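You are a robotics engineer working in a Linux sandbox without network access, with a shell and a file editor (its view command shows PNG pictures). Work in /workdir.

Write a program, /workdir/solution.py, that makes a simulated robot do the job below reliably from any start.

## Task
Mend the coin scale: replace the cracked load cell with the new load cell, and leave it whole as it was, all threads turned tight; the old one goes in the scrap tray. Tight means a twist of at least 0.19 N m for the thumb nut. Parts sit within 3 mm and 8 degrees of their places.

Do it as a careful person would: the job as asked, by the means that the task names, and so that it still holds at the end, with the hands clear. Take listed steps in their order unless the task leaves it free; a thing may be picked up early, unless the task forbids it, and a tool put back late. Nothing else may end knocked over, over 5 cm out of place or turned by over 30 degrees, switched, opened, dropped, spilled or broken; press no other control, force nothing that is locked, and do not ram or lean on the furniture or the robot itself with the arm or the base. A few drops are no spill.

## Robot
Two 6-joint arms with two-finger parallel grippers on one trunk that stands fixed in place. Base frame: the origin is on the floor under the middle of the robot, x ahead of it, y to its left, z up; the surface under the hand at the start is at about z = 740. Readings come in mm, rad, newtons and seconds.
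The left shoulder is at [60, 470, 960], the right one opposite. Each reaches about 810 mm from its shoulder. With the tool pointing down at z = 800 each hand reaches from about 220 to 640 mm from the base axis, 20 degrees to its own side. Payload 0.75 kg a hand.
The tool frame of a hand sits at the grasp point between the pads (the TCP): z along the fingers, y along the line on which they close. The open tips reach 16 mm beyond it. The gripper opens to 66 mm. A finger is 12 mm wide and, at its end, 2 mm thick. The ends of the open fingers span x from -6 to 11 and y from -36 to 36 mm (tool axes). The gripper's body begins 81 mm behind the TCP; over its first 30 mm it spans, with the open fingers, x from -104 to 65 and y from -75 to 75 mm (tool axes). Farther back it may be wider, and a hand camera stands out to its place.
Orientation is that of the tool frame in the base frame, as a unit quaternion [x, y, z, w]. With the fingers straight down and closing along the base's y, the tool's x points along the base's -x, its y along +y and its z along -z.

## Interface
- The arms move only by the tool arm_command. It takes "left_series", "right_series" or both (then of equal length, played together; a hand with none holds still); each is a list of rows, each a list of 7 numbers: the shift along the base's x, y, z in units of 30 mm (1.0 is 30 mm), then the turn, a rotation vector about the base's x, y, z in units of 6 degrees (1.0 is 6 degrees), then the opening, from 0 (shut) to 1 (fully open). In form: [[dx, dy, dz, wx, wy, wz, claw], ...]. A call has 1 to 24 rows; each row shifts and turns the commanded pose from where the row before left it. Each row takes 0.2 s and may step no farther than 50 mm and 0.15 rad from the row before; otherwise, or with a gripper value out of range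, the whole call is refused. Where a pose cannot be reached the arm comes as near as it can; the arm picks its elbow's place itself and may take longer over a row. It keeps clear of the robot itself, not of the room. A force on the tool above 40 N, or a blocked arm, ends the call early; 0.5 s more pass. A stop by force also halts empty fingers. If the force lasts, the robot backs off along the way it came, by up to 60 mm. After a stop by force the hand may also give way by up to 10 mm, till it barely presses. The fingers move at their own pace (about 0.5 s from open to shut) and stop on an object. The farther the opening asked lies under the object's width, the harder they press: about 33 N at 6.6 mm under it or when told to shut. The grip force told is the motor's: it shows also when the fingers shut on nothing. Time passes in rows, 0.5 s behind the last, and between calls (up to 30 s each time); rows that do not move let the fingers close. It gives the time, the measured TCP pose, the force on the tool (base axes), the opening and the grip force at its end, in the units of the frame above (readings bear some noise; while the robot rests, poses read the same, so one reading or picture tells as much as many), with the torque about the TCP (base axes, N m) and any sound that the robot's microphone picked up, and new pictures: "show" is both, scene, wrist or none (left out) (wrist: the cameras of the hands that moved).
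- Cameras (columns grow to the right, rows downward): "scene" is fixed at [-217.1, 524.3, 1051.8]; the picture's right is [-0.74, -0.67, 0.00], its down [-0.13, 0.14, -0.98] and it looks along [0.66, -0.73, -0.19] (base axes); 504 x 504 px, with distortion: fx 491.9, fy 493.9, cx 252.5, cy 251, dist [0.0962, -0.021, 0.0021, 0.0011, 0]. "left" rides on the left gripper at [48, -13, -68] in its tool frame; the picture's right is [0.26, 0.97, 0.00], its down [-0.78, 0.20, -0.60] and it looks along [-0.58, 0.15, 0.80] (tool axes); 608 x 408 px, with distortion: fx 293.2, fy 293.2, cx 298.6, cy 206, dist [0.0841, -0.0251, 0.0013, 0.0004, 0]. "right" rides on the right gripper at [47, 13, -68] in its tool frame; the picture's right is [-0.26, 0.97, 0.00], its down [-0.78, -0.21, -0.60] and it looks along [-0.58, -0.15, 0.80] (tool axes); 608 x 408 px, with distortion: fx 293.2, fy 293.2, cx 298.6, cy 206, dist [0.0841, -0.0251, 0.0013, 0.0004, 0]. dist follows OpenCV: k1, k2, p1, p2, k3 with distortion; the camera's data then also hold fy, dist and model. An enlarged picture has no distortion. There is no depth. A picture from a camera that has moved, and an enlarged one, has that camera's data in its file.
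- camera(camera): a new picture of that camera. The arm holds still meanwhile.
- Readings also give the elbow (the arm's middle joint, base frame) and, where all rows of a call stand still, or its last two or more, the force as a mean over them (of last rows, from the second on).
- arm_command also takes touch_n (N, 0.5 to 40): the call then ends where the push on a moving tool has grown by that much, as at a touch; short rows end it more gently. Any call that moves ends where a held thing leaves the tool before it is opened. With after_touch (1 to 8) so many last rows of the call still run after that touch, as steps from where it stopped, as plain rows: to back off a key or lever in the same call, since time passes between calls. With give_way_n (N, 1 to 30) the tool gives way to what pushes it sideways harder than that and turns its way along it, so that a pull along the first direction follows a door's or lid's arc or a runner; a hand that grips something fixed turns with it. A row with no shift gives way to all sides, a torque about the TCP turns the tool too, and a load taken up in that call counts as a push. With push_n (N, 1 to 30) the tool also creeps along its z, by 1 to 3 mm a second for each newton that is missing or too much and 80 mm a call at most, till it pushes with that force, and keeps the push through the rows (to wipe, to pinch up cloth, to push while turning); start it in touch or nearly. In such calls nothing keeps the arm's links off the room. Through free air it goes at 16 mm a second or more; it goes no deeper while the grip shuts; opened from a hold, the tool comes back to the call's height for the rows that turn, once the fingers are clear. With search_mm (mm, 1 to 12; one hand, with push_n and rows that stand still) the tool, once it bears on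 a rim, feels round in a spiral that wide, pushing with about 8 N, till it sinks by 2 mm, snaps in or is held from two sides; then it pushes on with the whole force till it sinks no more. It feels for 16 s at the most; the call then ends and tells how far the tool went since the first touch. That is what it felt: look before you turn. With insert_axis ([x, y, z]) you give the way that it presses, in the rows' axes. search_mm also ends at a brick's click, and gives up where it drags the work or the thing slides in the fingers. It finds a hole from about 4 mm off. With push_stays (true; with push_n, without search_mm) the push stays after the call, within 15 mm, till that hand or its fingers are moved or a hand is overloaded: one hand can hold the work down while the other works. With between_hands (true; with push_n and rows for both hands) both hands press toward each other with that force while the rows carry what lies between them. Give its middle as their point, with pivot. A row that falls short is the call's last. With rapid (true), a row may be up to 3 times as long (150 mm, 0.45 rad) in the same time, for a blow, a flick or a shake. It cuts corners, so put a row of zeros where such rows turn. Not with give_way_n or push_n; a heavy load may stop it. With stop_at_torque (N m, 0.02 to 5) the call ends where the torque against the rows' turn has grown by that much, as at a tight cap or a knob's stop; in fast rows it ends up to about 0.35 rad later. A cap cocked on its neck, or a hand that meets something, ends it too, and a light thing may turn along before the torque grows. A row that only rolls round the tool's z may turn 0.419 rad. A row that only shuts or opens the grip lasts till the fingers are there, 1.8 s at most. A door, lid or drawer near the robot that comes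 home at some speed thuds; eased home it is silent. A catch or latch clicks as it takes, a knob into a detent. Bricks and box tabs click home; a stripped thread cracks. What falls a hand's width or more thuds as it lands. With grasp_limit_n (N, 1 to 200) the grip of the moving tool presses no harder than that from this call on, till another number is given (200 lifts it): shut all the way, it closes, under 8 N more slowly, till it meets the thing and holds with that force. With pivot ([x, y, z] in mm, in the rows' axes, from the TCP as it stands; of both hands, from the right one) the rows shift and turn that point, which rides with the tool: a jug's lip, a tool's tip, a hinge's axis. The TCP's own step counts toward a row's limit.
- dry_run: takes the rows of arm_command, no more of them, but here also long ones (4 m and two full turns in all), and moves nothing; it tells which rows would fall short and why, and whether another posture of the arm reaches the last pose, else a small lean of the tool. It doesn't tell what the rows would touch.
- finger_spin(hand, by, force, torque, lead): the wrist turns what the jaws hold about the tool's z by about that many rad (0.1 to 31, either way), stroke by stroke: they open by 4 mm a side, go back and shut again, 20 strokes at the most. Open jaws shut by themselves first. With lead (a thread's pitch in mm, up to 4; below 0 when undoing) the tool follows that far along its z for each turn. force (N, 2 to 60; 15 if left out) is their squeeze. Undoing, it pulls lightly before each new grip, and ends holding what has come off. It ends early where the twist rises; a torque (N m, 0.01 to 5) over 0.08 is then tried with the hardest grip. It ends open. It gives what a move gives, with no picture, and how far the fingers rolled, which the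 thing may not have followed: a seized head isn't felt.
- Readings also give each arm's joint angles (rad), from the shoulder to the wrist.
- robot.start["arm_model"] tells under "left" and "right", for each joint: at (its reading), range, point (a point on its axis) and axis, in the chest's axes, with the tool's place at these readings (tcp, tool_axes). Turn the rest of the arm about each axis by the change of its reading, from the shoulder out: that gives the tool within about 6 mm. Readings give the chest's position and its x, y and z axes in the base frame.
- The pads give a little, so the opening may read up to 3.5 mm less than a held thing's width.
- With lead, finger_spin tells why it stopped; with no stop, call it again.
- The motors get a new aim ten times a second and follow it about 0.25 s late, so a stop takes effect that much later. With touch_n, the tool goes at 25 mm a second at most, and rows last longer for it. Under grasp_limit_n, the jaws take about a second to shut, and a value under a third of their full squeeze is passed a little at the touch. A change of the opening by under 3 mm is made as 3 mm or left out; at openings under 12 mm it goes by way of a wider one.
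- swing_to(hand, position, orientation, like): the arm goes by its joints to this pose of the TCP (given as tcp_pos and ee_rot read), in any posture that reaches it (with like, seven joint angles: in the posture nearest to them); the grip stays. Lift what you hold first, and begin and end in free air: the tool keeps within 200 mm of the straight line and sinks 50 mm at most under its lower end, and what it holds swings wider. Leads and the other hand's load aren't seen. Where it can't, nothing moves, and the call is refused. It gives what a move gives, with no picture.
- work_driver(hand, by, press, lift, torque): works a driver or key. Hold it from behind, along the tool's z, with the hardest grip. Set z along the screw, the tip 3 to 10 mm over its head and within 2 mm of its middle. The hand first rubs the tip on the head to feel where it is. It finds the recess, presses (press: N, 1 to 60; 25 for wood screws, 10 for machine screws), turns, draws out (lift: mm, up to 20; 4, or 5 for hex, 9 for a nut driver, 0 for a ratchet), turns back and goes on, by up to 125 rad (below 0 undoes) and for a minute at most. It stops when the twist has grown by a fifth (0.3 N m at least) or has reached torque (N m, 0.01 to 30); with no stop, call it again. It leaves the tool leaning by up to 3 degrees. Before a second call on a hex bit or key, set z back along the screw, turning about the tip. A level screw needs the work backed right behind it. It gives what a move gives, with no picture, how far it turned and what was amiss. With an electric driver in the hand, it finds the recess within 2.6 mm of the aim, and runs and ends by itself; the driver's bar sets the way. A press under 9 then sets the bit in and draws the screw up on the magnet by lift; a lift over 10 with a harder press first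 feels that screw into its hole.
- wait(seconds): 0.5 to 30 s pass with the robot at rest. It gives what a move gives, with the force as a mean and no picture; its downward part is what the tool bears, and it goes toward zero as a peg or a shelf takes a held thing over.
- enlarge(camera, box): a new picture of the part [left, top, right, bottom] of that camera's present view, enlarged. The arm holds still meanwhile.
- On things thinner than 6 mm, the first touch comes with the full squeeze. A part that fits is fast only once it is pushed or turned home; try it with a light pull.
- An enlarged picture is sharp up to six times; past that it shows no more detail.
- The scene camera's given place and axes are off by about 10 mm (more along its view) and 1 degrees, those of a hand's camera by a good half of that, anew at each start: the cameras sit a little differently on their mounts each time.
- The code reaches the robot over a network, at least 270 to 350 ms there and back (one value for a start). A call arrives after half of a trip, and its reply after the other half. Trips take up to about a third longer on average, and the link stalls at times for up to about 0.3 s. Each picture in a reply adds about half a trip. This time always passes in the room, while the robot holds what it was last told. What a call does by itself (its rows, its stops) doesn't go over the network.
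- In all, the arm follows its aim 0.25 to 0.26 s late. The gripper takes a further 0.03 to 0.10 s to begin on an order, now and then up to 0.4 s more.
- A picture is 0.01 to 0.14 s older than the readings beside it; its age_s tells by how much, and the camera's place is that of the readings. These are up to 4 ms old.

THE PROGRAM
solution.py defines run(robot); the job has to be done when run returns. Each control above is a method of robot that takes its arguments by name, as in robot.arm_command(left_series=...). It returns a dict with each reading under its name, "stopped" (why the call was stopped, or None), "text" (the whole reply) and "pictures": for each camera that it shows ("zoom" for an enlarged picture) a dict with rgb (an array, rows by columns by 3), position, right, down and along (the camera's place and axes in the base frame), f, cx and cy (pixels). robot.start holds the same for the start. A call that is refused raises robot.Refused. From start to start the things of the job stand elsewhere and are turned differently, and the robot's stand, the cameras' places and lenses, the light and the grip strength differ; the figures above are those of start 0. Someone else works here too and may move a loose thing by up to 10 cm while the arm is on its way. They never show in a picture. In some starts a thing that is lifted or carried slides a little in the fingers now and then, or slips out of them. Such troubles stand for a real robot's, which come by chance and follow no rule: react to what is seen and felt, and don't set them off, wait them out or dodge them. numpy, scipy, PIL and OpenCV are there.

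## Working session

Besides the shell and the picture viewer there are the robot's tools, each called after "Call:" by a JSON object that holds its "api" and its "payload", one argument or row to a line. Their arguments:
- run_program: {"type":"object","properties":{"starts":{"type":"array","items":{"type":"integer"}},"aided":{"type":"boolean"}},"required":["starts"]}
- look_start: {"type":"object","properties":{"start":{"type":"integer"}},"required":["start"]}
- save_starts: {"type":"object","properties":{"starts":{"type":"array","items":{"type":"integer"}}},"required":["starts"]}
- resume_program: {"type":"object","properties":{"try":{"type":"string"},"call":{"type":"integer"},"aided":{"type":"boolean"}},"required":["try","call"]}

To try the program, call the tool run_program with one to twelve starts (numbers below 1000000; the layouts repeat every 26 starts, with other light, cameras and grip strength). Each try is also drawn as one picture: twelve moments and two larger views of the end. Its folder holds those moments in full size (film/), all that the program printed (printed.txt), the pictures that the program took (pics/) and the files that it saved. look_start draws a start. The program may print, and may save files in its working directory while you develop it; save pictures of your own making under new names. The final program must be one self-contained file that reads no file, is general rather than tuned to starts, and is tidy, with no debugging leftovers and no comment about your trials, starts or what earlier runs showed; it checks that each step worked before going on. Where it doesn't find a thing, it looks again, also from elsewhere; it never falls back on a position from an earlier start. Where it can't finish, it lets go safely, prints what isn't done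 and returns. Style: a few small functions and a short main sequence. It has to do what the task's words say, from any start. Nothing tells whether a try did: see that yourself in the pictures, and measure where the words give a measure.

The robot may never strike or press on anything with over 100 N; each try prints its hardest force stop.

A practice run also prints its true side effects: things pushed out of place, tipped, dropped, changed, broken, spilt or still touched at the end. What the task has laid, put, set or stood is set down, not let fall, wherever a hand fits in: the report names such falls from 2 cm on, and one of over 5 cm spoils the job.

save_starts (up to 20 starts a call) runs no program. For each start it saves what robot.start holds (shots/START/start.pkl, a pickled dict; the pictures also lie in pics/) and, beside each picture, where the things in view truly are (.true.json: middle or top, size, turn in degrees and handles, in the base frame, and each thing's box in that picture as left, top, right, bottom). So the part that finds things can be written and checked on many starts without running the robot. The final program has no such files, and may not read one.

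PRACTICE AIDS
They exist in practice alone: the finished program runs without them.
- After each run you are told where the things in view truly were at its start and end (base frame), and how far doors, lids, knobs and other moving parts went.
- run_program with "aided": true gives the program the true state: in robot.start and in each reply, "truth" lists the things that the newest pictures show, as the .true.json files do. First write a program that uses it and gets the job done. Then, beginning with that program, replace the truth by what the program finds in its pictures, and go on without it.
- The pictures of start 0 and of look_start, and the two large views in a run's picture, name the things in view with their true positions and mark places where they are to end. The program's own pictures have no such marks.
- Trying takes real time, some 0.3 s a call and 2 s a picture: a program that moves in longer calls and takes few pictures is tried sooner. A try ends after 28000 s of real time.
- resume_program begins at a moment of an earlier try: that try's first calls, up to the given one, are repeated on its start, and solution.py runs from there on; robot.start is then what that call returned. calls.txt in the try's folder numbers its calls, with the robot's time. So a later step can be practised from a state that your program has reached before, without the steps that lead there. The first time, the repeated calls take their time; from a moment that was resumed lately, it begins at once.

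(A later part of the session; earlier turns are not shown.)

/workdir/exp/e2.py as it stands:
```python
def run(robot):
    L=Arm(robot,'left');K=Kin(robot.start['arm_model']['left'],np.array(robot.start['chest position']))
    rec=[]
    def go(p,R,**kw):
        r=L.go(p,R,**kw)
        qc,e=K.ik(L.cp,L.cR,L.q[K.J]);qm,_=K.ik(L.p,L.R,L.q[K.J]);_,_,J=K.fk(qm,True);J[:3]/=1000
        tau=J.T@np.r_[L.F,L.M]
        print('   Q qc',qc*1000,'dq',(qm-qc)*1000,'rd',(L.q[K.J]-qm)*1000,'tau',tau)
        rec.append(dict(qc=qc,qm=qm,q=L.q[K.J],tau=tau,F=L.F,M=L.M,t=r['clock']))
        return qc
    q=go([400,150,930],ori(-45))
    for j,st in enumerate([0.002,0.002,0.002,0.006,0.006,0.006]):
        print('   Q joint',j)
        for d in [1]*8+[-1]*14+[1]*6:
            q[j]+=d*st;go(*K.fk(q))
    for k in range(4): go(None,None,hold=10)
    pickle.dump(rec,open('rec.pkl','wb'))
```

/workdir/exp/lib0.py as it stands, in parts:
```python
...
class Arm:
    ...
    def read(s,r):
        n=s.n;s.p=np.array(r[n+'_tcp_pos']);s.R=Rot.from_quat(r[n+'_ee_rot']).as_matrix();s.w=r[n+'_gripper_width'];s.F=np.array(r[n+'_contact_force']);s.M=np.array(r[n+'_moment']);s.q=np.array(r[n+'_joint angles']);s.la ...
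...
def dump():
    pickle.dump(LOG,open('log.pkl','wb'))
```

View /workdir/tmp/a.png

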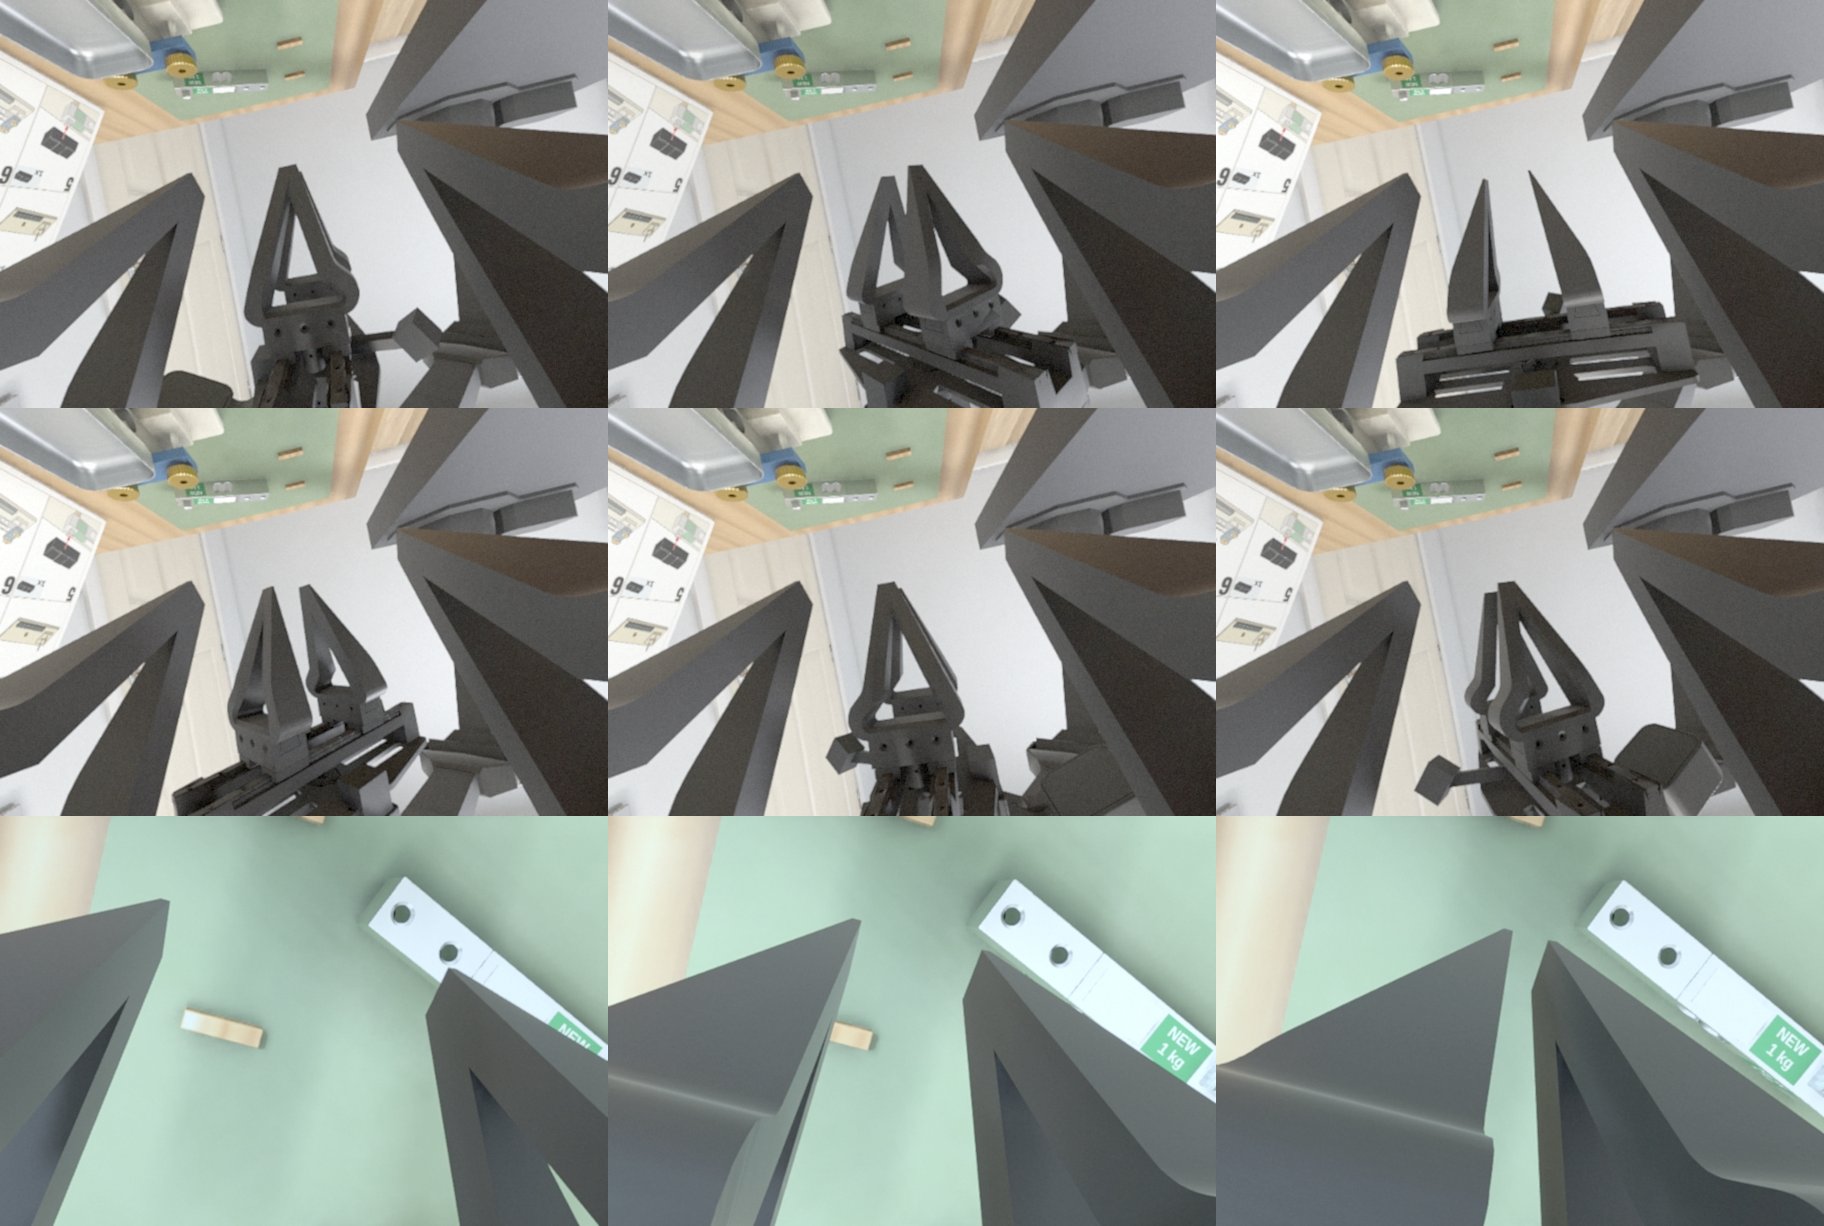

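```bash
cd /workdir; mkdir -p src; cat > src/10_geometry.py <<'E'
import cv2
import numpy as np
from scipy.spatial import ConvexHull
from scipy.spatial.transform import Rotation

inv, norm = np.linalg.inv, np.linalg.norm


# ---------------------------------------------------------------- poses (4 x 4; mm, degrees)

def pose(shift=(0, 0, 0), turn=(0, 0, 0)):
    T = np.eye(4)
    T[:3, :3], T[:3, 3] = Rotation.from_rotvec(turn, degrees=True).as_matrix(), shift
    return T


def at(x=0, y=0, z=0, yaw=0):
    return pose((x, y, z), (0, 0, yaw))


def turn_of(T):
    return Rotation.from_matrix(T[:3, :3]).as_rotvec(degrees=True)


def six(T):
    return np.r_[T[:3, 3], turn_of(T)]


def gap(A, B):
    """The shift and turn, in the outer axes, that take pose A to pose B."""
    return np.r_[B[:3, 3] - A[:3, 3], turn_of(B @ inv(A))]


def nudged(T, step):
    """The pose T after a shift, and a turn about its own origin, both in the outer axes."""
    return pose(T[:3, 3] + step[:3], step[3:]) @ pose(-T[:3, 3]) @ T


def carry(T, points):
    return np.asarray(points, float) @ T[:3, :3].T + T[:3, 3]


def yaw_of(T):
    return np.degrees(np.arctan2(T[1, 0] - T[0, 1], T[0, 0] + T[1, 1]))


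def tilt_of(T):
    return np.degrees(np.arccos(np.clip(T[2, 2], -1, 1)))


# ---------------------------------------------------------------- shapes

def ring(x, y, z, half_x, half_y, radius=0, steps=6):
    """The outline of a level rectangle with round corners."""
    points = []
    for k, (sx, sy) in enumerate([(1, 1), (-1, 1), (-1, -1), (1, -1)]):
        for a in (k + np.linspace(0, 1, steps + 1 if radius else 1)) * np.pi / 2:
            points.append((x + sx * (half_x - radius) + radius * np.cos(a),
                           y + sy * (half_y - radius) + radius * np.sin(a), z))
    return np.array(points)


def circle(x, y, z, radius):
    return ring(x, y, z, radius, radius, radius, 8 if radius > 6 else 4)


def block(x, y, half_x, half_y, bottom, top, radius=0):
    return np.vstack([ring(x, y, z, half_x, half_y, radius) for z in (bottom, top)])


def post(x, y, radius, bottom, top):
    return np.vstack([circle(x, y, z, radius) for z in (bottom, top)])


class Shape:
    """Convex solids and outlines drawn on them, as the edge points that a camera can see."""

    def __init__(self, solids, outlines=(), spacing=2.0):
        self.corners, self.planes, edges = [np.array(s, float) for s in solids], [], []
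        for points in self.corners:
            hull = ConvexHull(points)
            self.planes.append(np.unique(hull.equations.round(5), axis=0))
            for i, j in ((i, j) for i, near in enumerate(hull.neighbors) for j in near if i < j):
                n, m = hull.equations[[i, j], :3]
                if n @ m < 0.9995:
                    a, b = points[np.intersect1d(hull.simplices[i], hull.simplices[j])]
                    edges.append((a, b, n, m, n @ m < 0.8))
        for line, n in outlines:
            edges += [(a, b, n, n, True) for a, b in zip(line, np.roll(line, 1, 0)) if norm(a - b) > 1e-6]
        rows = []
        for a, b, n, m, sharp in edges:
            count = int(np.ceil(norm(b - a) / spacing))
            rows += [np.r_[a + (b - a) * (k + 0.5) / count, (b - a) / count, n, m, sharp] for k in range(count)]
        rows = np.array(rows)
        self.points, self.steps, self.sharp = rows[:, :3], rows[:, 3:6], rows[:, 12] > 0
        self.normals = rows[:, 6:12].reshape(-1, 2, 3)

    def hides(self, eye, points, margin=-0.25):
        """Which points lie behind the solids, grown by margin, as seen from eye."""
        hidden = np.zeros(len(points), bool)
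        for planes in self.planes:
            start = planes[:, :3] @ eye + planes[:, 3] - margin
            slope = (points - eye) @ planes[:, :3].T
            cut = -start / np.where(np.abs(slope) < 1e-9, 1e-9, slope)
            enter = np.where(slope < 0, cut, 0).max(1).clip(0)
            hidden |= enter < np.where(slope >= 0, cut, 1).min(1).clip(None, 1)
        return hidden

    def seen_from(self, eye):
        facing = np.einsum('ijk,ik->ij', self.normals, eye - self.points) > 0
        index = np.flatnonzero(np.where(self.sharp, facing.any(1), facing[:, 0] != facing[:, 1]))
        return index[~self.hides(eye, self.points[index])]
E
cat > src/30_photo.py <<'E'
# ---------------------------------------------------------------- finding a known shape in a picture

class Photo:
    """A picture; poses here are in the camera's axes (right, down, along)."""

    def __init__(self, picture):
        self.rgb = np.asarray(picture['rgb'])
        self.size = np.array(self.rgb.shape[1::-1])
        self.focus = np.array([picture['f'], picture.get('fy', picture['f'])])
        self.middle = np.array([picture['cx'], picture['cy']])
        self.dist = np.array(picture.get('dist', np.zeros(5)), float)
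        self.told = np.eye(4)
        self.told[:3] = np.column_stack([picture[k] for k in ('right', 'down', 'along', 'position')])
        self.told[:3, :3] = Rotation.from_matrix(self.told[:3, :3]).as_matrix()
        self.tone = np.log(cv2.GaussianBlur(self.rgb.astype(np.float32), (0, 0), 0.9) + 30)
        gx, gy = (cv2.Sobel(self.tone, cv2.CV_32F, *d, scale=1 / 8) for d in ((1, 0), (0, 1)))
        self.slopes = np.dstack([(gx * gx).mean(2), (gx * gy).mean(2), (gy * gy).mean(2)])
        self.maps = {}

    def project(self, points):
        xy = points[:, :2] / points[:, 2:].clip(1)
        r2 = (xy ** 2).sum(1, keepdims=True).clip(None, 2)
        k1, k2, p1, p2 = self.dist[:4]
        xy = xy * (1 + k1 * r2 + k2 * r2 ** 2 + 2 * (xy @ [p2, p1]).clip(-1, 1)[:, None]) + r2 * [p2, p1]
        return xy * self.focus + self.middle

    def rays(self, pixels):
        K = np.array([[self.focus[0], 0, self.middle[0]], [0, self.focus[1], self.middle[1]], [0, 0, 1]])
        xy = cv2.undistortPoints(np.array(pixels, float).reshape(-1, 1, 2), K, self.dist).reshape(-1, 2)
        return np.c_[xy, np.ones(len(xy))]

    def inside(self, pixels, border=3):
        return ((pixels > border) & (pixels < self.size - 1 - border)).all(-1)

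    @staticmethod
    def edginess(slopes, nx, ny):
        """The tone's slope across the direction (nx, ny), less that along it."""
        xx, xy, yy = np.moveaxis(slopes, -1, 0)
        across = (xx * nx * nx + 2 * xy * nx * ny + yy * ny * ny).clip(0)
        return (np.sqrt(across) - 1.5 * np.sqrt((xx + yy - across).clip(0))).clip(0)

    def profile(self, pixels, normals, offsets):
        grid = (pixels[:, None] + normals[:, None] * offsets[:, None]).astype(np.float32)
        slopes = cv2.remap(self.slopes, grid[..., 0], grid[..., 1], cv2.INTER_CUBIC)
        return self.edginess(slopes, normals[:, :1], normals[:, 1:])

    def edge_maps(self, blur):
        """How near each pixel is to an edge, for twelve directions of the edge."""
        if blur not in self.maps:
            maps = []
            for a in np.arange(12) * np.pi / 12:
                e = self.edginess(self.slopes, np.cos(a), np.sin(a)).astype(np.float32) ** 2
                e = cv2.dilate(e / (e + FAINT ** 2), np.ones((3, 3)))
                maps.append(cv2.GaussianBlur(e, (0, 0), blur) - 0.6 * cv2.GaussianBlur(e, (0, 0), 3 * blur + 2))
            self.maps[blur] = np.pad(np.array(maps), ((0, 0), (PAD, PAD), (PAD, PAD)))
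        return self.maps[blur]

    def outline(self, shape, T, blockers=()):
        """The shape's visible edge points, with their pixels, normals and weights."""
        index = shape.seen_from(inv(T)[:3, 3])
        points = carry(T, shape.points[index])
        pixels = self.project(points)
        keep = self.inside(pixels) & (points[:, 2] > 20)
        for other, U, margin in blockers:
            keep[keep] = ~other.hides(inv(U)[:3, 3], carry(inv(U), points[keep]), margin)
        index, pixels = index[keep], pixels[keep]
        along = 10 * (self.project(carry(T, shape.points[index] + 0.1 * shape.steps[index])) - pixels)
        length = norm(along, axis=1) + 1e-9
        return shape.points[index], pixels, along[:, ::-1] * [1, -1] / length[:, None], (length / 4).clip(None, 1.5)


FAINT, PAD = 0.015, 90


def scan(photo, shape, T, blockers, reach, blur=2):
    """Slide the shape's outline over the picture; gives the best score and that shift in pixels."""
    _, pixels, normals, weights = photo.outline(shape, T, blockers)
    if len(pixels) < 12:
        return 0, np.zeros(2)
    maps, reach = photo.edge_maps(blur), int(min(reach, PAD - 2)) // 2 * 2
    bins = np.round(np.arctan2(normals[:, 1], normals[:, 0]) * 12 / np.pi).astype(int) % 12
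    total = np.zeros((reach + 1, reach + 1), np.float32)
    for (u, v), b, w in zip(np.round(pixels).astype(int) + PAD, bins, weights.astype(np.float32)):
        total += w * maps[b, v - reach:v + reach + 1:2, u - reach:u + reach + 1:2]
    v, u = np.unravel_index(total.argmax(), total.shape)
    return total.max() / (weights.sum() + 10), np.array([u, v]) * 2.0 - reach


def edge_pull(photo, shape, T, outline, width):
    """Normal equations that draw the outline onto the edges within about width pixels of it."""
    points, pixels, normals, weights = outline
    offsets = np.arange(-np.ceil(2.5 * width + 1), np.ceil(2.5 * width + 1) + 0.1, 0.5)
    e = photo.profile(pixels, normals, offsets)
    before, here, after = e[:, :-2], e[:, 1:-1], e[:, 2:]
    where = offsets[1:-1] + 0.25 * (after - before) / (2 * here - before - after).clip(1e-6)
    likely = ((here > before) & (here >= after)) * here ** 2 / (here ** 2 + FAINT ** 2)
    likely = likely * np.sqrt(here / (here + 4 * FAINT)) * np.exp(-0.5 * (where / width).clip(-9, 9) ** 2)
    total = likely.sum(1)
    miss = (likely * where.clip(-99, 99)).sum(1) / (total + 1e-9)
    w = weights * total / (total + 0.1) / width ** 2
    moves = [T @ pose(d[:3], d[3:]) for d in 0.01 * np.eye(6)]
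    J = np.column_stack([((photo.project(carry(M, points)) - pixels) * normals).sum(1) * 100 for M in moves])
    support = (weights * (total / (total + 0.1))).sum()
    return J.T @ (J * w[:, None]), J.T @ (w * miss), support / (weights.sum() + 5)


def settle(views, T, guess, spread, widths=(4, 3, 2, 2, 1.4, 1.4, 1, 1, 0.8, 0.8)):
    """Fit one pose to views (photo, shape, blockers), held near guess by spread (own axes; mm, degrees).

    Gives the pose, the share of the outline that found an edge, and the pose's remaining spread."""
    prior = np.diag(1 / np.square(spread, dtype=float))
    outlines = None
    for k, width in enumerate(widths):
        if k % 3 == 0:
            outlines = [photo.outline(shape, T, blockers) for photo, shape, blockers in views]
        H, g, shares = prior.copy(), prior @ six(inv(T) @ guess), [0]
        for (photo, shape, _), (points, _, normals, weights) in zip(views, outlines):
            if len(points) > 5:
                outline = points, photo.project(carry(T, points)), normals, weights
                h, pull, share = edge_pull(photo, shape, T, outline, width)
                H, g, shares = H + h, g + pull, shares + [share]
        step = np.linalg.solve(H, g)
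        T = T @ pose(step[:3], step[3:])
    return T, sum(shares) / len(views), np.sqrt(np.diag(inv(H)))
E
cat > tools/dev.py <<'E'
import sys,glob,pickle,json,os
_src=''.join(open(f).read()+'\n\n' for f in sorted(glob.glob('/workdir/src/*.py')))
exec(compile(_src,'srcall','exec'))
np.set_printoptions(suppress=True,precision=2,linewidth=200)
def draw(photo,items,k=2,gamma=0.8,crop=None):
    im=((photo.rgb[...,::-1]/255.)**gamma*255).astype(np.uint8)
    im=cv2.resize(im,None,fx=k,fy=k,interpolation=cv2.INTER_CUBIC)
    cols=[(0,0,255),(0,255,255),(255,0,255),(255,255,0),(0,255,0),(255,128,0),(255,255,255)]
    for i,it in enumerate(items):
        shape,T=it[:2];bl=it[2] if len(it)>2 else ()
        _,px,n,w=photo.outline(shape,T,bl)
        for p in (px+0.5)*k-0.5: cv2.circle(im,tuple(np.round(p*16).astype(int)),12,cols[i%7],-1,cv2.LINE_AA,4)
    if crop: im=im[crop[1]*k:crop[3]*k,crop[0]*k:crop[2]*k]
    return im
def tile(ims,n,out='/workdir/tmp/a.png'):
    H=max(i.shape[0] for i in ims); W=max(i.shape[1] for i in ims)
    ims=[cv2.copyMakeBorder(i,0,H-i.shape[0],0,W-i.shape[1],0) for i in ims]
    while len(ims)%n: ims.append(ims[0]*0)
    cv2.imwrite(out,np.vstack([np.hstack(ims[i:i+n]) for i in range(0,len(ims),n)]))
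def label(im,t):
    im=np.ascontiguousarray(im);cv2.putText(im,str(t),(5,20),0,0.6,(0,0,0),4);cv2.putText(im,str(t),(5,20),0,0.6,(0,255,255),1);return im
def rectify(photo,T,o,ex,ey,rx,ry,k=8,grid=10,gamma=0.8):
    """plane o+a*ex+b*ey of the frame T (->camera)"""
    a=np.arange(rx[0],rx[1],1/k);b=np.arange(ry[1],ry[0],-1/k)
    A,B=np.meshgrid(a,b);P=np.array(o)+A.reshape(-1,1)*ex+B.reshape(-1,1)*ey
    uv=photo.project(carry(T,P)).astype(np.float32).reshape(*A.shape,2)
    im=cv2.remap(((photo.rgb[...,::-1]/255.)**gamma*255).astype(np.uint8),uv[...,0],uv[...,1],cv2.INTER_CUBIC)
    ov=im.copy()
    for g in np.arange(np.ceil(rx[0]/grid)*grid,rx[1],grid):
        u=int(round((g-rx[0])*k));cv2.line(ov,(u,0),(u,im.shape[0]),(0,0,255),1);cv2.putText(im,'%g'%g,(u+2,12),0,0.4,(0,255,255),1);cv2.putText(ov,'%g'%g,(u+2,12),0,0.4,(0,255,255),1)
    for g in np.arange(np.ceil(ry[0]/grid)*grid,ry[1],grid):
        v=int(round((ry[1]-g)*k));cv2.line(ov,(0,v),(im.shape[1],v),(0,0,255),1);cv2.putText(im,'%g'%g,(2,v-2),0,0.4,(0,255,255),1);cv2.putText(ov,'%g'%g,(2,v-2),0,0.4,(0,255,255),1)
    return cv2.addWeighted(im,0.6,ov,0.4,0)
def TT(p,R):
    T=np.eye(4);T[:3,:3]=R;T[:3,3]=p;return T
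E
cat > tmp/t.py <<'E'
exec(open('/workdir/tools/dev.py').read())
L=pickle.load(open('runs/008_start39/log.pkl','rb'))
c=[e for e in L if e['tag']=='claw']
def fingers(w,p=(-2,5,15,0,1.5,-15,28,-40,0,17)):
    xa,xb,zt,yi,t0,xc,xd,zb,yb,t1=p
    return Shape([[(x,s*(w/2+y),z) for xs,ys,z in (((xa,xb),(yi,yi+t0),zt),((xc,xd),(yb,yb+t1),zb)) for x in xs for y in ys] for s in (1,-1)])
ims=[]
for i in (0,2,4,7):
    e=c[i];ph=Photo(e['pic']);T=inv(ph.told)@TT(e['p'],e['R'])
    ims.append(draw(ph,[(fingers(e['w']),T)],k=1,gamma=0.5))
tile(ims,2)
E
python3 tmp/t.py
```

```text
(no output)
```

View /workdir/tmp/a.png

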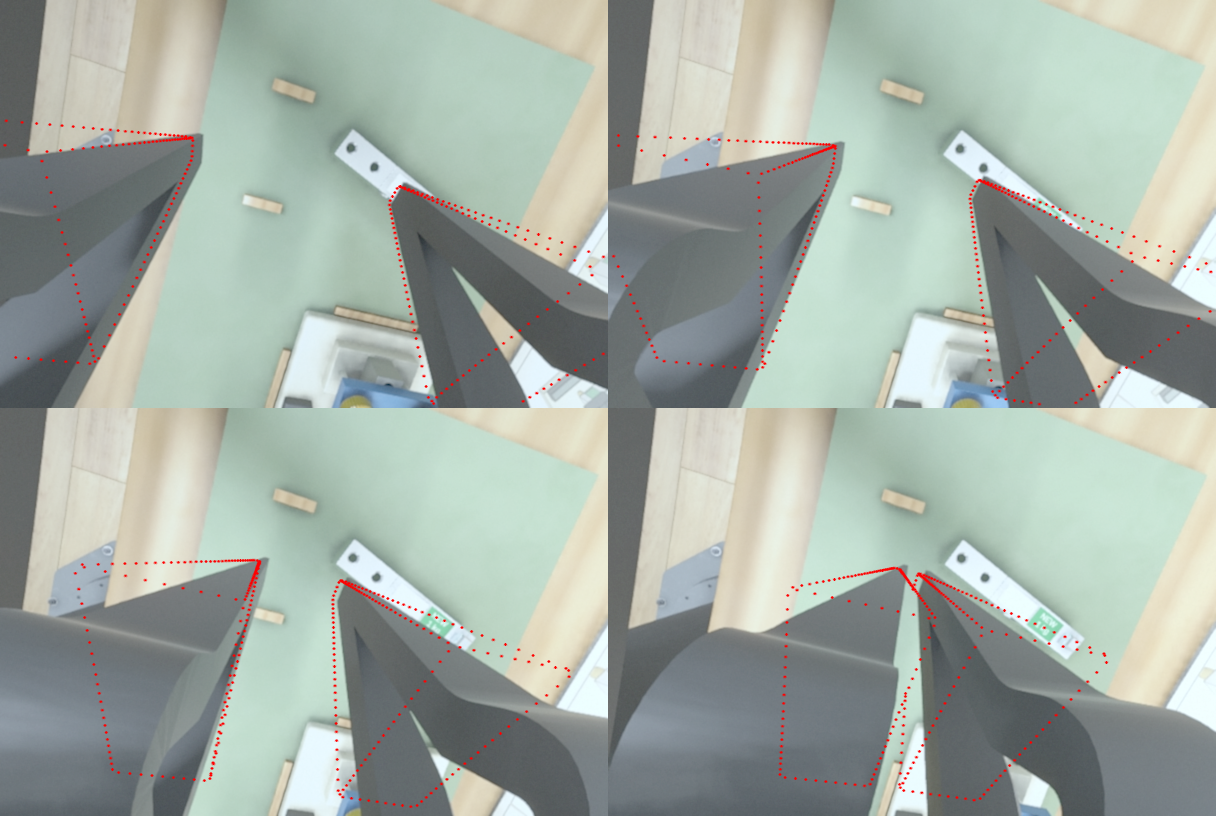

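```bash
cd /workdir; cat > tmp/ff.py <<'E'
exec(open('/workdir/tools/dev.py').read())
from scipy.optimize import least_squares
L=pickle.load(open('runs/008_start39/log.pkl','rb'))
c=[e for e in L if e['tag']=='claw']
def tri(obs,s):
    A=[];b=[]
    for i,uv in obs:
        e=c[i];ph=Photo(e['pic']);C=inv(TT(e['p'],e['R']))@ph.told
        d=C[:3,:3]@ph.rays([uv])[0];d/=norm(d);o=C[:3,3]-[0,s*e['w']/2,0]
        M=np.eye(3)-np.outer(d,d);A.append(M);b.append(M@o)
    return np.linalg.lstsq(np.vstack(A),np.concatenate(b),rcond=None)[0]
print('tip near',tri([(0,(201,134)),(2,(235,143)),(4,(268,150)),(7,(298,158))],-1))
print('tip far',tri([(0,(399,186)),(2,(372,179)),(4,(342,171)),(7,(314,164))],1))
print('tip far -x',tri([(0,(388,209)),(2,(361,203)),(4,(333,195)),(7,(307,189))],1))
print('knee in',tri([(2,(132,232)),(4,(214,243)),(7,(289,258))],-1))
print('knee out',tri([(4,(100,204)),(7,(160,224))],-1))
print('knee far',tri([(2,(513,300)),(4,(470,294)),(7,(405,280))],1))
E
python3 tmp/ff.py
```

```text
tip near [ 6.1   2.17 15.84]
tip far [ 4.12  1.63 17.35]
tip far -x [-5.6   1.87 16.94]
knee in [ 18.61  -2.52 -39.44]
knee out [  9.14 -23.68 -26.67]
knee far [ 13.78  13.   -34.72]
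```

```bash
cd /workdir; python3 - <<'E'
import re
s=open('src/10_geometry.py').read()
s=s.replace("def __init__(self, solids, outlines=(), spacing=2.0):","def __init__(self, solids, outlines=(), spacing=2.0, above=-np.inf):")
s=s.replace("        rows = np.array(rows)\n","        rows = np.array([row for row in rows if row[2] > above])\n")
open('src/10_geometry.py','w').write(s)
E
cat > tmp/ff.py <<'E'
exec(open('/workdir/tools/dev.py').read())
from scipy.optimize import least_squares
from functools import lru_cache
L=pickle.load(open('runs/008_start39/log.pkl','rb'))
MOUNT={}
for h,s in (('left',-1),('right',1)):
    M=np.eye(4);M[:3]=np.array([[-.256*s,.967,0],[-.776,-.205*s,-.596],[-.576,-.153*s,.803],[47.5,12.7*s,-67.1]]).T
    M[:3,:3]=Rotation.from_matrix(M[:3,:3]).as_matrix();MOUNT[h]=M
groups=[('left',[(Photo(e['pic']),e['w']) for e in L if e['tag']=='claw' and e['w']>3])]
L2=pickle.load(open('runs/005_start13/log.pkl','rb'))
groups.append(('left',[(Photo(e['pic']),e['w']) for e in L2[7:] if e['w']>3]))
for s in range(40):
    d=pickle.load(open(f'shots/{s}/start.pkl','rb'))
    for h in ('left','right'): groups.append((h,[(Photo(d['pictures'][h]),d[h+'_gripper_width'])]))
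def verts(w,p,s):
    xa,xb,zt,yi,t0,xc,xd,yb,t1,t2=p;zb=-35
    return np.array([(x,s*(w/2+y),z) for x,ys,z in ((xa,(yi,yi+t0),zt),(xb,(yi,yi+t0),zt),(xc,(yb,yb+t2),zb),(xd,(yb,yb+t1),zb)) for y in ys])
def fingers(w,p): return Shape([verts(w,p,s) for s in (1,-1)],above=-30)
p=np.array([-5,5,16.5,0,1.5,-15,16,0,16,16.])
Ts=[inv(MOUNT[h]) for h,_ in groups]
for it in range(4):
    shp={}
    obs=[];ok=[]
    for gi,(h,vs) in enumerate(groups):
        for _,w in vs:
            if round(w) not in shp: shp[round(w)]=fingers(round(w),p)
        views=[(ph,shp[round(w)],()) for ph,w in vs]
        best=None
        cands=[Ts[gi]]
        if it<3:
          for dz in (-6,0,6):
            T=pose((0,0,dz))@inv(MOUNT[h]);sc,sh=scan(views[0][0],views[0][1],T,(),40,3);cands.append(pose(np.r_[sh*97/293,0])@T)
        for T in cands:
            r=settle(views,T,inv(MOUNT[h]),[1,1,1,.2,.2,.2] if False else [4,4,4,.5,.5,.5],widths=(8,6,4,3,2,2,1.4,1,1))
            if best is None or r[1]>best[1]: best=r
        Ts[gi]=T=best[0];ok.append(best[1])
        for ph,w in vs:
            pts,px,n,wt=ph.outline(shp[round(w)],T)
            off=np.arange(-8,8.1,.25) if it<2 else np.arange(-3,3.1,.25);e=ph.profile(px,n,off);k=e.argmax(1);good=(e.max(1)>0.06)&(k>0)&(k<len(off)-1)
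            for s in (1,-1):
                m=good&(np.sign(pts[:,1])==s)
                if m.sum()>5: obs.append((gi,w,s,ph.rays(px[m]+n[m]*off[k[m]][:,None])[:,:2]))
    def res_one(p,T,w,s,xy):
        V=carry(T,verts(w,p,s));V=V[:,:2]/V[:,2:]
        eq=ConvexHull(V).equations
        return (xy@eq[:,:2].T+eq[:,2]).max(1)*293
    G=len(groups)
    def res(x):
        out=[res_one(x[:10],Ts[gi]@pose(x[10+6*gi:13+6*gi],x[13+6*gi:16+6*gi]),w,s,xy) for gi,w,s,xy in obs]
        out=[np.sign(r)*np.sqrt(np.log1p((r/0.7)**2)) for r in out]
        for gi,(h,_) in enumerate(groups):
            C=inv(Ts[gi]@pose(x[10+6*gi:13+6*gi],x[13+6*gi:16+6*gi]))
            out.append(six(inv(MOUNT[h])@C)/[3,3,3,.4,.4,.4]*2)
        return np.concatenate(out)
    from scipy.sparse import lil_matrix
    n=sum(len(o[3]) for o in obs);S=lil_matrix((n+6*G,10+6*G),dtype=int);k=0
    for gi,w,s,xy in obs: S[k:k+len(xy),:10]=1;S[k:k+len(xy),10+6*gi:16+6*gi]=1;k+=len(xy)
    for gi in range(G): S[n+6*gi:n+6*gi+6,10+6*gi:16+6*gi]=1
    r=least_squares(res,np.r_[p,np.zeros(6*G)],jac_sparsity=S,max_nfev=25,x_scale='jac')
    p=r.x[:10];Ts=[Ts[gi]@pose(r.x[10+6*gi:13+6*gi],r.x[13+6*gi:16+6*gi]) for gi in range(G)]
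    D=np.array([six(inv(MOUNT[h])@inv(T)) for (h,_),T in zip(groups,Ts)])
    print(it,p,'med res',np.median(np.abs(r.fun[:n])),'share',np.mean(ok),np.min(ok),'\n mean',D.mean(0),'sd',D.std(0),flush=True)
pickle.dump((p,Ts),open('tmp/fing.pkl','wb'))
ims=[draw(groups[0][1][i][0],[(fingers(groups[0][1][i][1],p),Ts[0])],k=1,gamma=0.5) for i in (0,2,4,7)]+[draw(groups[i][1][0][0],[(fingers(66,p),Ts[i])],k=1,gamma=0.5) for i in (2,3,6,7,9)]
tile(ims,3)
E
time python3 tmp/ff.py
```

```text
0 [ -2.11   7.74  18.99   0.2    1.56 -20.69  18.81   5.1   19.44  16.  ] med res 0.19777253122944377 share 0.7603439767948651 0.43957676719242383 
 mean [ 0.24 -0.26 -0.2   0.01  0.03  0.03] sd [4.16 3.36 5.59 0.26 0.21 0.32]
1 [ -2.01   7.87  18.68   0.27   1.54 -20.79  18.79   5.29  19.43  16.  ] med res 0.1987647018179412 share 0.788229100387614 0.41605556139924876 
 mean [ 0.22 -0.25 -0.19  0.    0.04  0.03] sd [3.97 3.26 6.03 0.28 0.22 0.31]
2 [ -1.94   7.93  18.47   0.25   1.54 -20.72  18.78   5.28  19.42  16.  ] med res 0.20302431961415607 share 0.7939282376165715 0.40685815062179737 
 mean [ 0.19 -0.23 -0.17 -0.    0.04  0.03] sd [3.83 3.26 6.25 0.27 0.22 0.3 ]
3 [ -1.95   7.92  18.49   0.25   1.53 -20.73  18.78   5.28  19.42  16.  ] med res 0.2011097183145819 share 0.7928412594687533 0.36329792920553183 
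 mean [ 0.22 -0.23 -0.17 -0.    0.04  0.03] sd [3.85 3.3  6.26 0.27 0.22 0.3 ]
real	1m5.782s
user	1m13.782s
sys	0m3.178s
```

View /workdir/tmp/a.png

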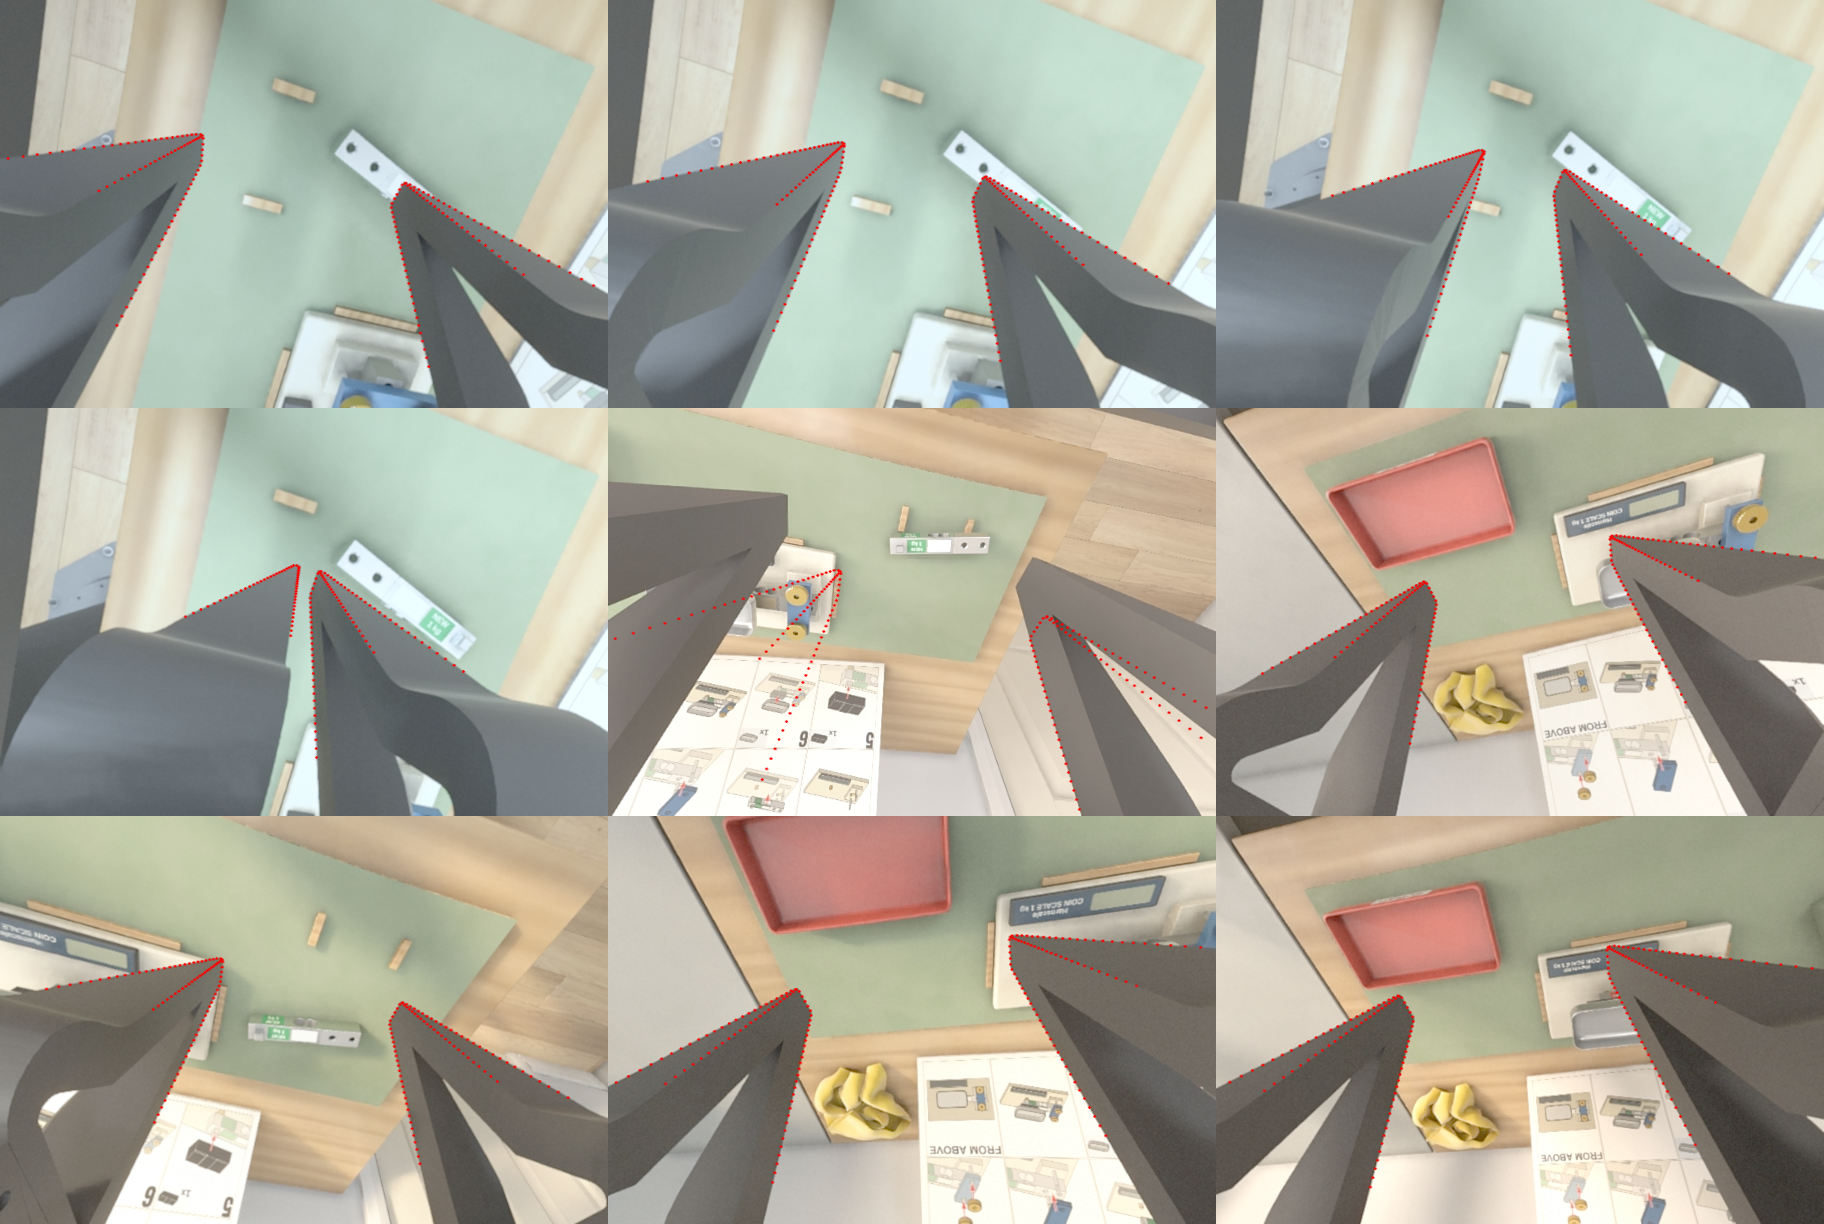

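```bash
cd /workdir; sed -i 's/p=np.array(\[-5,5,16.5,0,1.5,-15,16,0,16,16.\])/p=np.array([-1.95,7.92,18,0.25,1.53,-20.73,18.78,5.28,19.42,16.])/; s/for dz in (-6,0,6):/for dz in (-12,-6,0,6,12):/; s/T,(),40,3)/T,(),50,3)/; s/cands=\[Ts\[gi\]\]/cands=[]/; s/if it<3:/if it<9:/; s/for it in range(4)/for it in range(3)/' tmp/ff.py; cat >> tmp/ff.py <<'E'
o=np.argsort(ok)[:6];print(o,np.array(ok)[o],D[o]);print(np.sort(D[:,2]).round(0))
E
time python3 tmp/ff.py
```

```text
0 [ -1.6    8.26  18.17   0.26   1.55 -20.25  19.07   5.25  19.26  16.  ] med res 0.19566329148213 share 0.7888199302424885 0.5213921523568871 
 mean [ 0.12 -0.19 -0.14 -0.    0.05  0.01] sd [3.51 3.11 7.08 0.28 0.23 0.34]
1 [ -1.63   8.25  18.21   0.26   1.52 -20.31  19.06   5.26  19.26  16.  ] med res 0.1952903942275428 share 0.7930515756821248 0.5152458344984222 
 mean [ 0.22 -0.17 -0.13 -0.    0.04  0.03] sd [3.4  3.08 6.89 0.28 0.23 0.3 ]
2 [ -1.6    8.26  18.17   0.25   1.53 -20.3   19.04   5.25  19.34  16.  ] med res 0.20063156404427737 share 0.7918956568617117 0.517053460095985 
 mean [ 0.22 -0.17 -0.12 -0.    0.04  0.03] sd [3.4  3.09 6.88 0.27 0.22 0.3 ]
[ 2 19 18 49 74 46] [0.52 0.61 0.61 0.64 0.68 0.69] [[-1.34  4.52 14.02 -0.34  0.17  0.46]
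 [ 3.66 -0.95 21.65 -0.08 -0.16 -0.04]
 [-2.49  3.8   9.54 -0.05 -0.1  -0.13]
 [ 6.17  3.87  2.51 -0.34  0.04 -0.1 ]
 [-3.45 -3.15  0.99 -0.04 -0.13  0.06]
 [ 0.38  0.46 -3.91 -0.01  0.01  0.62]]
[-13. -13. -13. -11. -11. -11. -11.  -9.  -9.  -9.  -9.  -7.  -7.  -7.  -7.  -7.  -6.  -6.  -6.  -6.  -5.  -5.  -5.  -5.  -4.  -4.  -4.  -4.  -3.  -2.  -2.  -2.  -2.  -1.  -1.  -1.  -0.  -0.  -0.
   0.   0.   0.   0.   1.   1.   1.   1.   1.   1.   1.   1.   1.   2.   2.   3.   3.   3.   3.   3.   4.   4.   4.   5.   5.   5.   5.   5.   6.   6.   7.   7.   8.   9.   9.   9.  10.  10.  12.
  13.  13.  14.  22.]
real	0m52.719s
user	0m57.200s
sys	0m2.726s
```

```bash
cd /workdir; cat > exp/lib1.py <<'E'
import pickle,time
np.set_printoptions(suppress=True,precision=2,linewidth=200)
DOWN=pose(turn=(0,180,0))
def tool(x,y,z,yaw=0,lean=0,side=0):
    return at(x,y,z,yaw)@pose(turn=(0,-lean,0))@pose(turn=(side,0,0))@DOWN
class Kin:
    J=[0,1,3,4,5,6]
    def __init__(s,m,chest):
        s.at=np.array(m['at'])[s.J];s.pt=np.array(m['point'])[s.J]+chest;a=np.array(m['axis'])[s.J];s.ax=a/norm(a,axis=1)[:,None]
        s.T=np.eye(4);s.T[:3,3]=np.array(m['tcp'])+chest;s.T[:3,:3]=Rotation.from_matrix(np.array(m['tool_axes']).T).as_matrix();s.rng=np.array(m['range'])[s.J]
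    def fk(s,q,jac=False):
        T=np.eye(4);A=[];P=[]
        for i in range(6):
            A.append(T[:3,:3]@s.ax[i]);P.append(carry(T,s.pt[i]))
            T=T@pose(s.pt[i],s.ax[i]*np.degrees(q[i]-s.at[i]))@pose(-s.pt[i])
        T=T@s.T
        if jac:
            A=np.array(A);return T,np.vstack([np.cross(A,T[:3,3]-np.array(P)).T,np.degrees(A.T)])
        return T
    def ik(s,T,q):
        q=np.array(q,float);W=np.array([1,1,1,3,3,3.])
        for i in range(60):
            U,J=s.fk(q,True);e=gap(U,T)*W;J=J*W[:,None]
            if norm(e)<1e-3:break
            d=np.linalg.solve(J.T@J+np.eye(6)*10,J.T@e);q+=d/max(1,np.abs(d).max()/0.3);q[2]=max(q[2],0.1)
        q[5]=(q[5]+np.pi)%(2*np.pi)-np.pi
        return q,norm(e)
class Arm:
    def __init__(s,robot,name):
        s.r=robot;s.n=name;s.k=Kin(robot.start['arm_model'][name],np.array([0,0,960.])) ;s.read(robot.start);s.aim=s.T.copy();s.claw=min(1,s.w/66)
    def read(s,r):
        n=s.n;s.T=np.eye(4);s.T[:3,3]=r[n+'_tcp_pos'];s.T[:3,:3]=Rotation.from_quat(r[n+'_ee_rot']).as_matrix();s.w=r[n+'_gripper_width'];s.F=np.array(r[n+'_contact_force']);s.M=np.array(r[n+'_moment']);s.q=np.array(r[n+'_joint angles'])[Kin.J];s.last=r;s.g=r[n+'_grasp_force']
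    def send(s,path,**kw):
        rows=[]
        for T in path:
            d=gap(s.aim,T);s.aim=T;rows.append([float(v) for v in np.r_[d[:3]/30,d[3:]/6,s.claw]])
        for i in range(0,len(rows),24):
            r=s.r.arm_command(**{s.n+'_series':rows[i:i+24]},**kw)
            if r['stopped']:break
        s.read(r)
        print(s.n,'t',r['clock'],'aim',s.aim[:3,3],'err',gap(s.aim,s.T),'F',s.F,'M',s.M,'w',s.w,s.g,'stop',r['stopped'])
        return r
    def go(s,T=None,claw=None,step=30,hold=0,**kw):
        T=s.aim if T is None else T
        if claw is not None:s.claw=min(1,claw/66)
        q0,_=s.k.ik(s.aim,s.q);q1,e=s.k.ik(T,s.q)
        assert e<0.5 and abs(q1[5])<3.0,('unreachable',T[:3,3],q1,e)
        n=int(max(1,np.ceil(norm(T[:3,3]-s.aim[:3,3])/step),np.ceil(np.abs(q1-q0)[[0,3,4,5]].sum()/0.13)))
        path=[]
        for t in np.arange(1,n+1)/n:
            U=s.k.fk(q0+(q1-q0)*t);U[:3,3]=s.aim[:3,3]+(T[:3,3]-s.aim[:3,3])*t;path.append(U)
        return s.send(path+[T]*hold,**kw)
LOG=[]
def shot(a,tag,boxes=()):
    r=a.r.camera(camera=a.n)
    e=dict(tag=tag,hand=a.n,T=a.T,q=a.q,w=a.w,F=a.F,aim=a.aim,pic=r['pictures'][a.n],truth=r.get('truth'),zooms=[a.r.enlarge(camera=a.n,box=list(b))['pictures']['zoom'] for b in boxes])
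    LOG.append(e);return e
def dump():
    pickle.dump(LOG,open('log.pkl','wb'))
E
cat > exp/e3.py <<'E'
def run(robot):
    L=Arm(robot,'left');Rr=Arm(robot,'right')
    Rr.go(tool(300,-300,1000,45))
    L.go(tool(330,300,900,-90,-25),hold=2)
    for c in (66,40,15):
        L.go(claw=c,hold=4);shot(L,'claw')
    L.go(claw=66,hold=2)
    Q=[(152,20,456,224),(152,170,456,374)]
    for a in [(458,110,900,-90,-30),(458,150,890,-90,-30),(440,110,900,0,-30),(440,160,900,0,-30),(430,120,880,0,25),(430,55,890,0,25),(458,180,870,-90,25),(440,170,890,-45,15),(458,110,920,-135,0),(458,110,920,-180,0),(433,312,860,-21,-30),(433,312,860,-111,-30),(433,312,840,-111,15),(433,312,840,-21,10)]:
        L.go(tool(*a),hold=2);shot(L,'v',Q)
    dump()
E
cat src/10_geometry.py exp/lib1.py exp/e3.py > solution.py
```

```text
(no output)
```

Call:
{"api": "run_program", "payload": {
  "starts": [39],
  "aided": true
}}

```text
start 39: the program crashed; ended at 18 s after 9 calls; force stops 0; side effects: none; picture: runs/009_start39/film.png
truly, at the start (base frame, mm): new load cell middle [433.0, 312.0, 765.0], turned -21.0 degrees; clamp plate middle [458.0, 152.0, 803.0], turned -90.0 degrees; coin scoop middle [458.0, 55.0, 825.0], turned -90.0 degrees; thumb nut middle [430.0, 152.0, 814.0], turned -90.0 degrees; thumb nut middle [486.0, 152.0, 814.0], turned -90.0 degrees; cracked load cell middle [458.0, 107.0, 793.0], turned -90.0 degrees; scrap top [343.0, -170.0, 753.0], turned -90.0 degrees; scrap tray middle [343.0, -170.0, 764.0], turned -90.0 degrees; repair job board middle [413.0, 80.0, 747.0], turned -90.0 degrees; coin scale base middle [458.0, 80.0, 783.0], turned -90.0 degrees; leaflet middle [709.0, 136.0, 873.0], turned -97.0 degrees
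truly, at the end (base frame, mm): new load cell middle [433.0, 312.0, 765.0], turned -21.0 degrees; clamp plate middle [458.0, 152.0, 803.0], turned -90.0 degrees; scoop carrier middle [458.0, 55.0, 809.0], turned -90.0 degrees; coin scoop middle [458.0, 55.0, 825.0], turned -90.0 degrees; thumb nut middle [486.0, 152.0, 814.0], turned -90.0 degrees; cracked load cell middle [458.0, 107.0, 793.0], turned -90.0 degrees; scrap top [343.0, -170.0, 753.0], turned -90.0 degrees; scrap tray middle [343.0, -170.0, 764.0], turned -90.0 degrees; repair job board middle [413.0, 80.0, 747.0], turned -90.0 degrees; coin scale base middle [458.0, 80.0, 783.0], turned -90.0 degrees; leaflet middle [709.0, 136.0, 873.0], turned -97.0 degrees; goods board middle [571.0, 375.0, 554.0], turned -90.0 degrees
right t 3.4 aim [ 300. -300. 1000.] err [ 1.6   3.4   5.6   0.84  0.97 -0.33] F [3.5 3.5 1.7] M [ 0.01 -0.06 -0.06] w 66.1 0.1 stop None
left t 7.9 aim [330. 300. 900.] err [ 0.8   2.3   5.3  -1.01  0.84  0.68] F [0.9 0.  1.2] M [0.02 0.04 0.11] w 66.1 0.0 stop None
left t 9.9 aim [330. 300. 900.] err [ 0.6   2.4   5.   -0.92  0.75  0.75] F [ 0.3 -0.3  1.8] M [-0.03  0.01  0.11] w 66.1 0.0 stop None
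left t 12.5 aim [330. 300. 900.] err [ 0.9   2.2   4.   -1.    0.7   0.57] F [ 1.8 -0.3  0.8] M [ 0.02  0.05 -0.01] w 40.0 0.1 stop None
left t 15.1 aim [330. 300. 900.] err [-0.2   3.1   3.8  -0.58  1.12  0.58] F [-1.9  0.9  0.4] M [-0.03 -0.07 -0.05] w 15.1 0.1 stop None
left t 17.4 aim [330. 300. 900.] err [-0.1   3.2   3.8  -0.6   0.98  0.47] F [-1.2  0.8  0.5] M [-0.05  0.03  0.05] w 66.1 0.0 stop None
Traceback (most recent call last):
  File "solution.py", line 181, in run
    L.go(tool(*a),hold=2);shot(L,'v',Q)
    ~~~~^^^^^^^^^^^^^^^^^
  File "solution.py", line 159, in go
    assert e<0.5 and abs(q1[5])<3.0,('unreachable',T[:3,3],q1,e)
           ^^^^^^^^^^^^^^^^^^^^^^^^
AssertionError: ('unreachable', array([458., 110., 900.]), array([ 0.86,  1.22,  0.13, -0.39,  2.16, -0.87]), np.float64(17.225259510192526))
```

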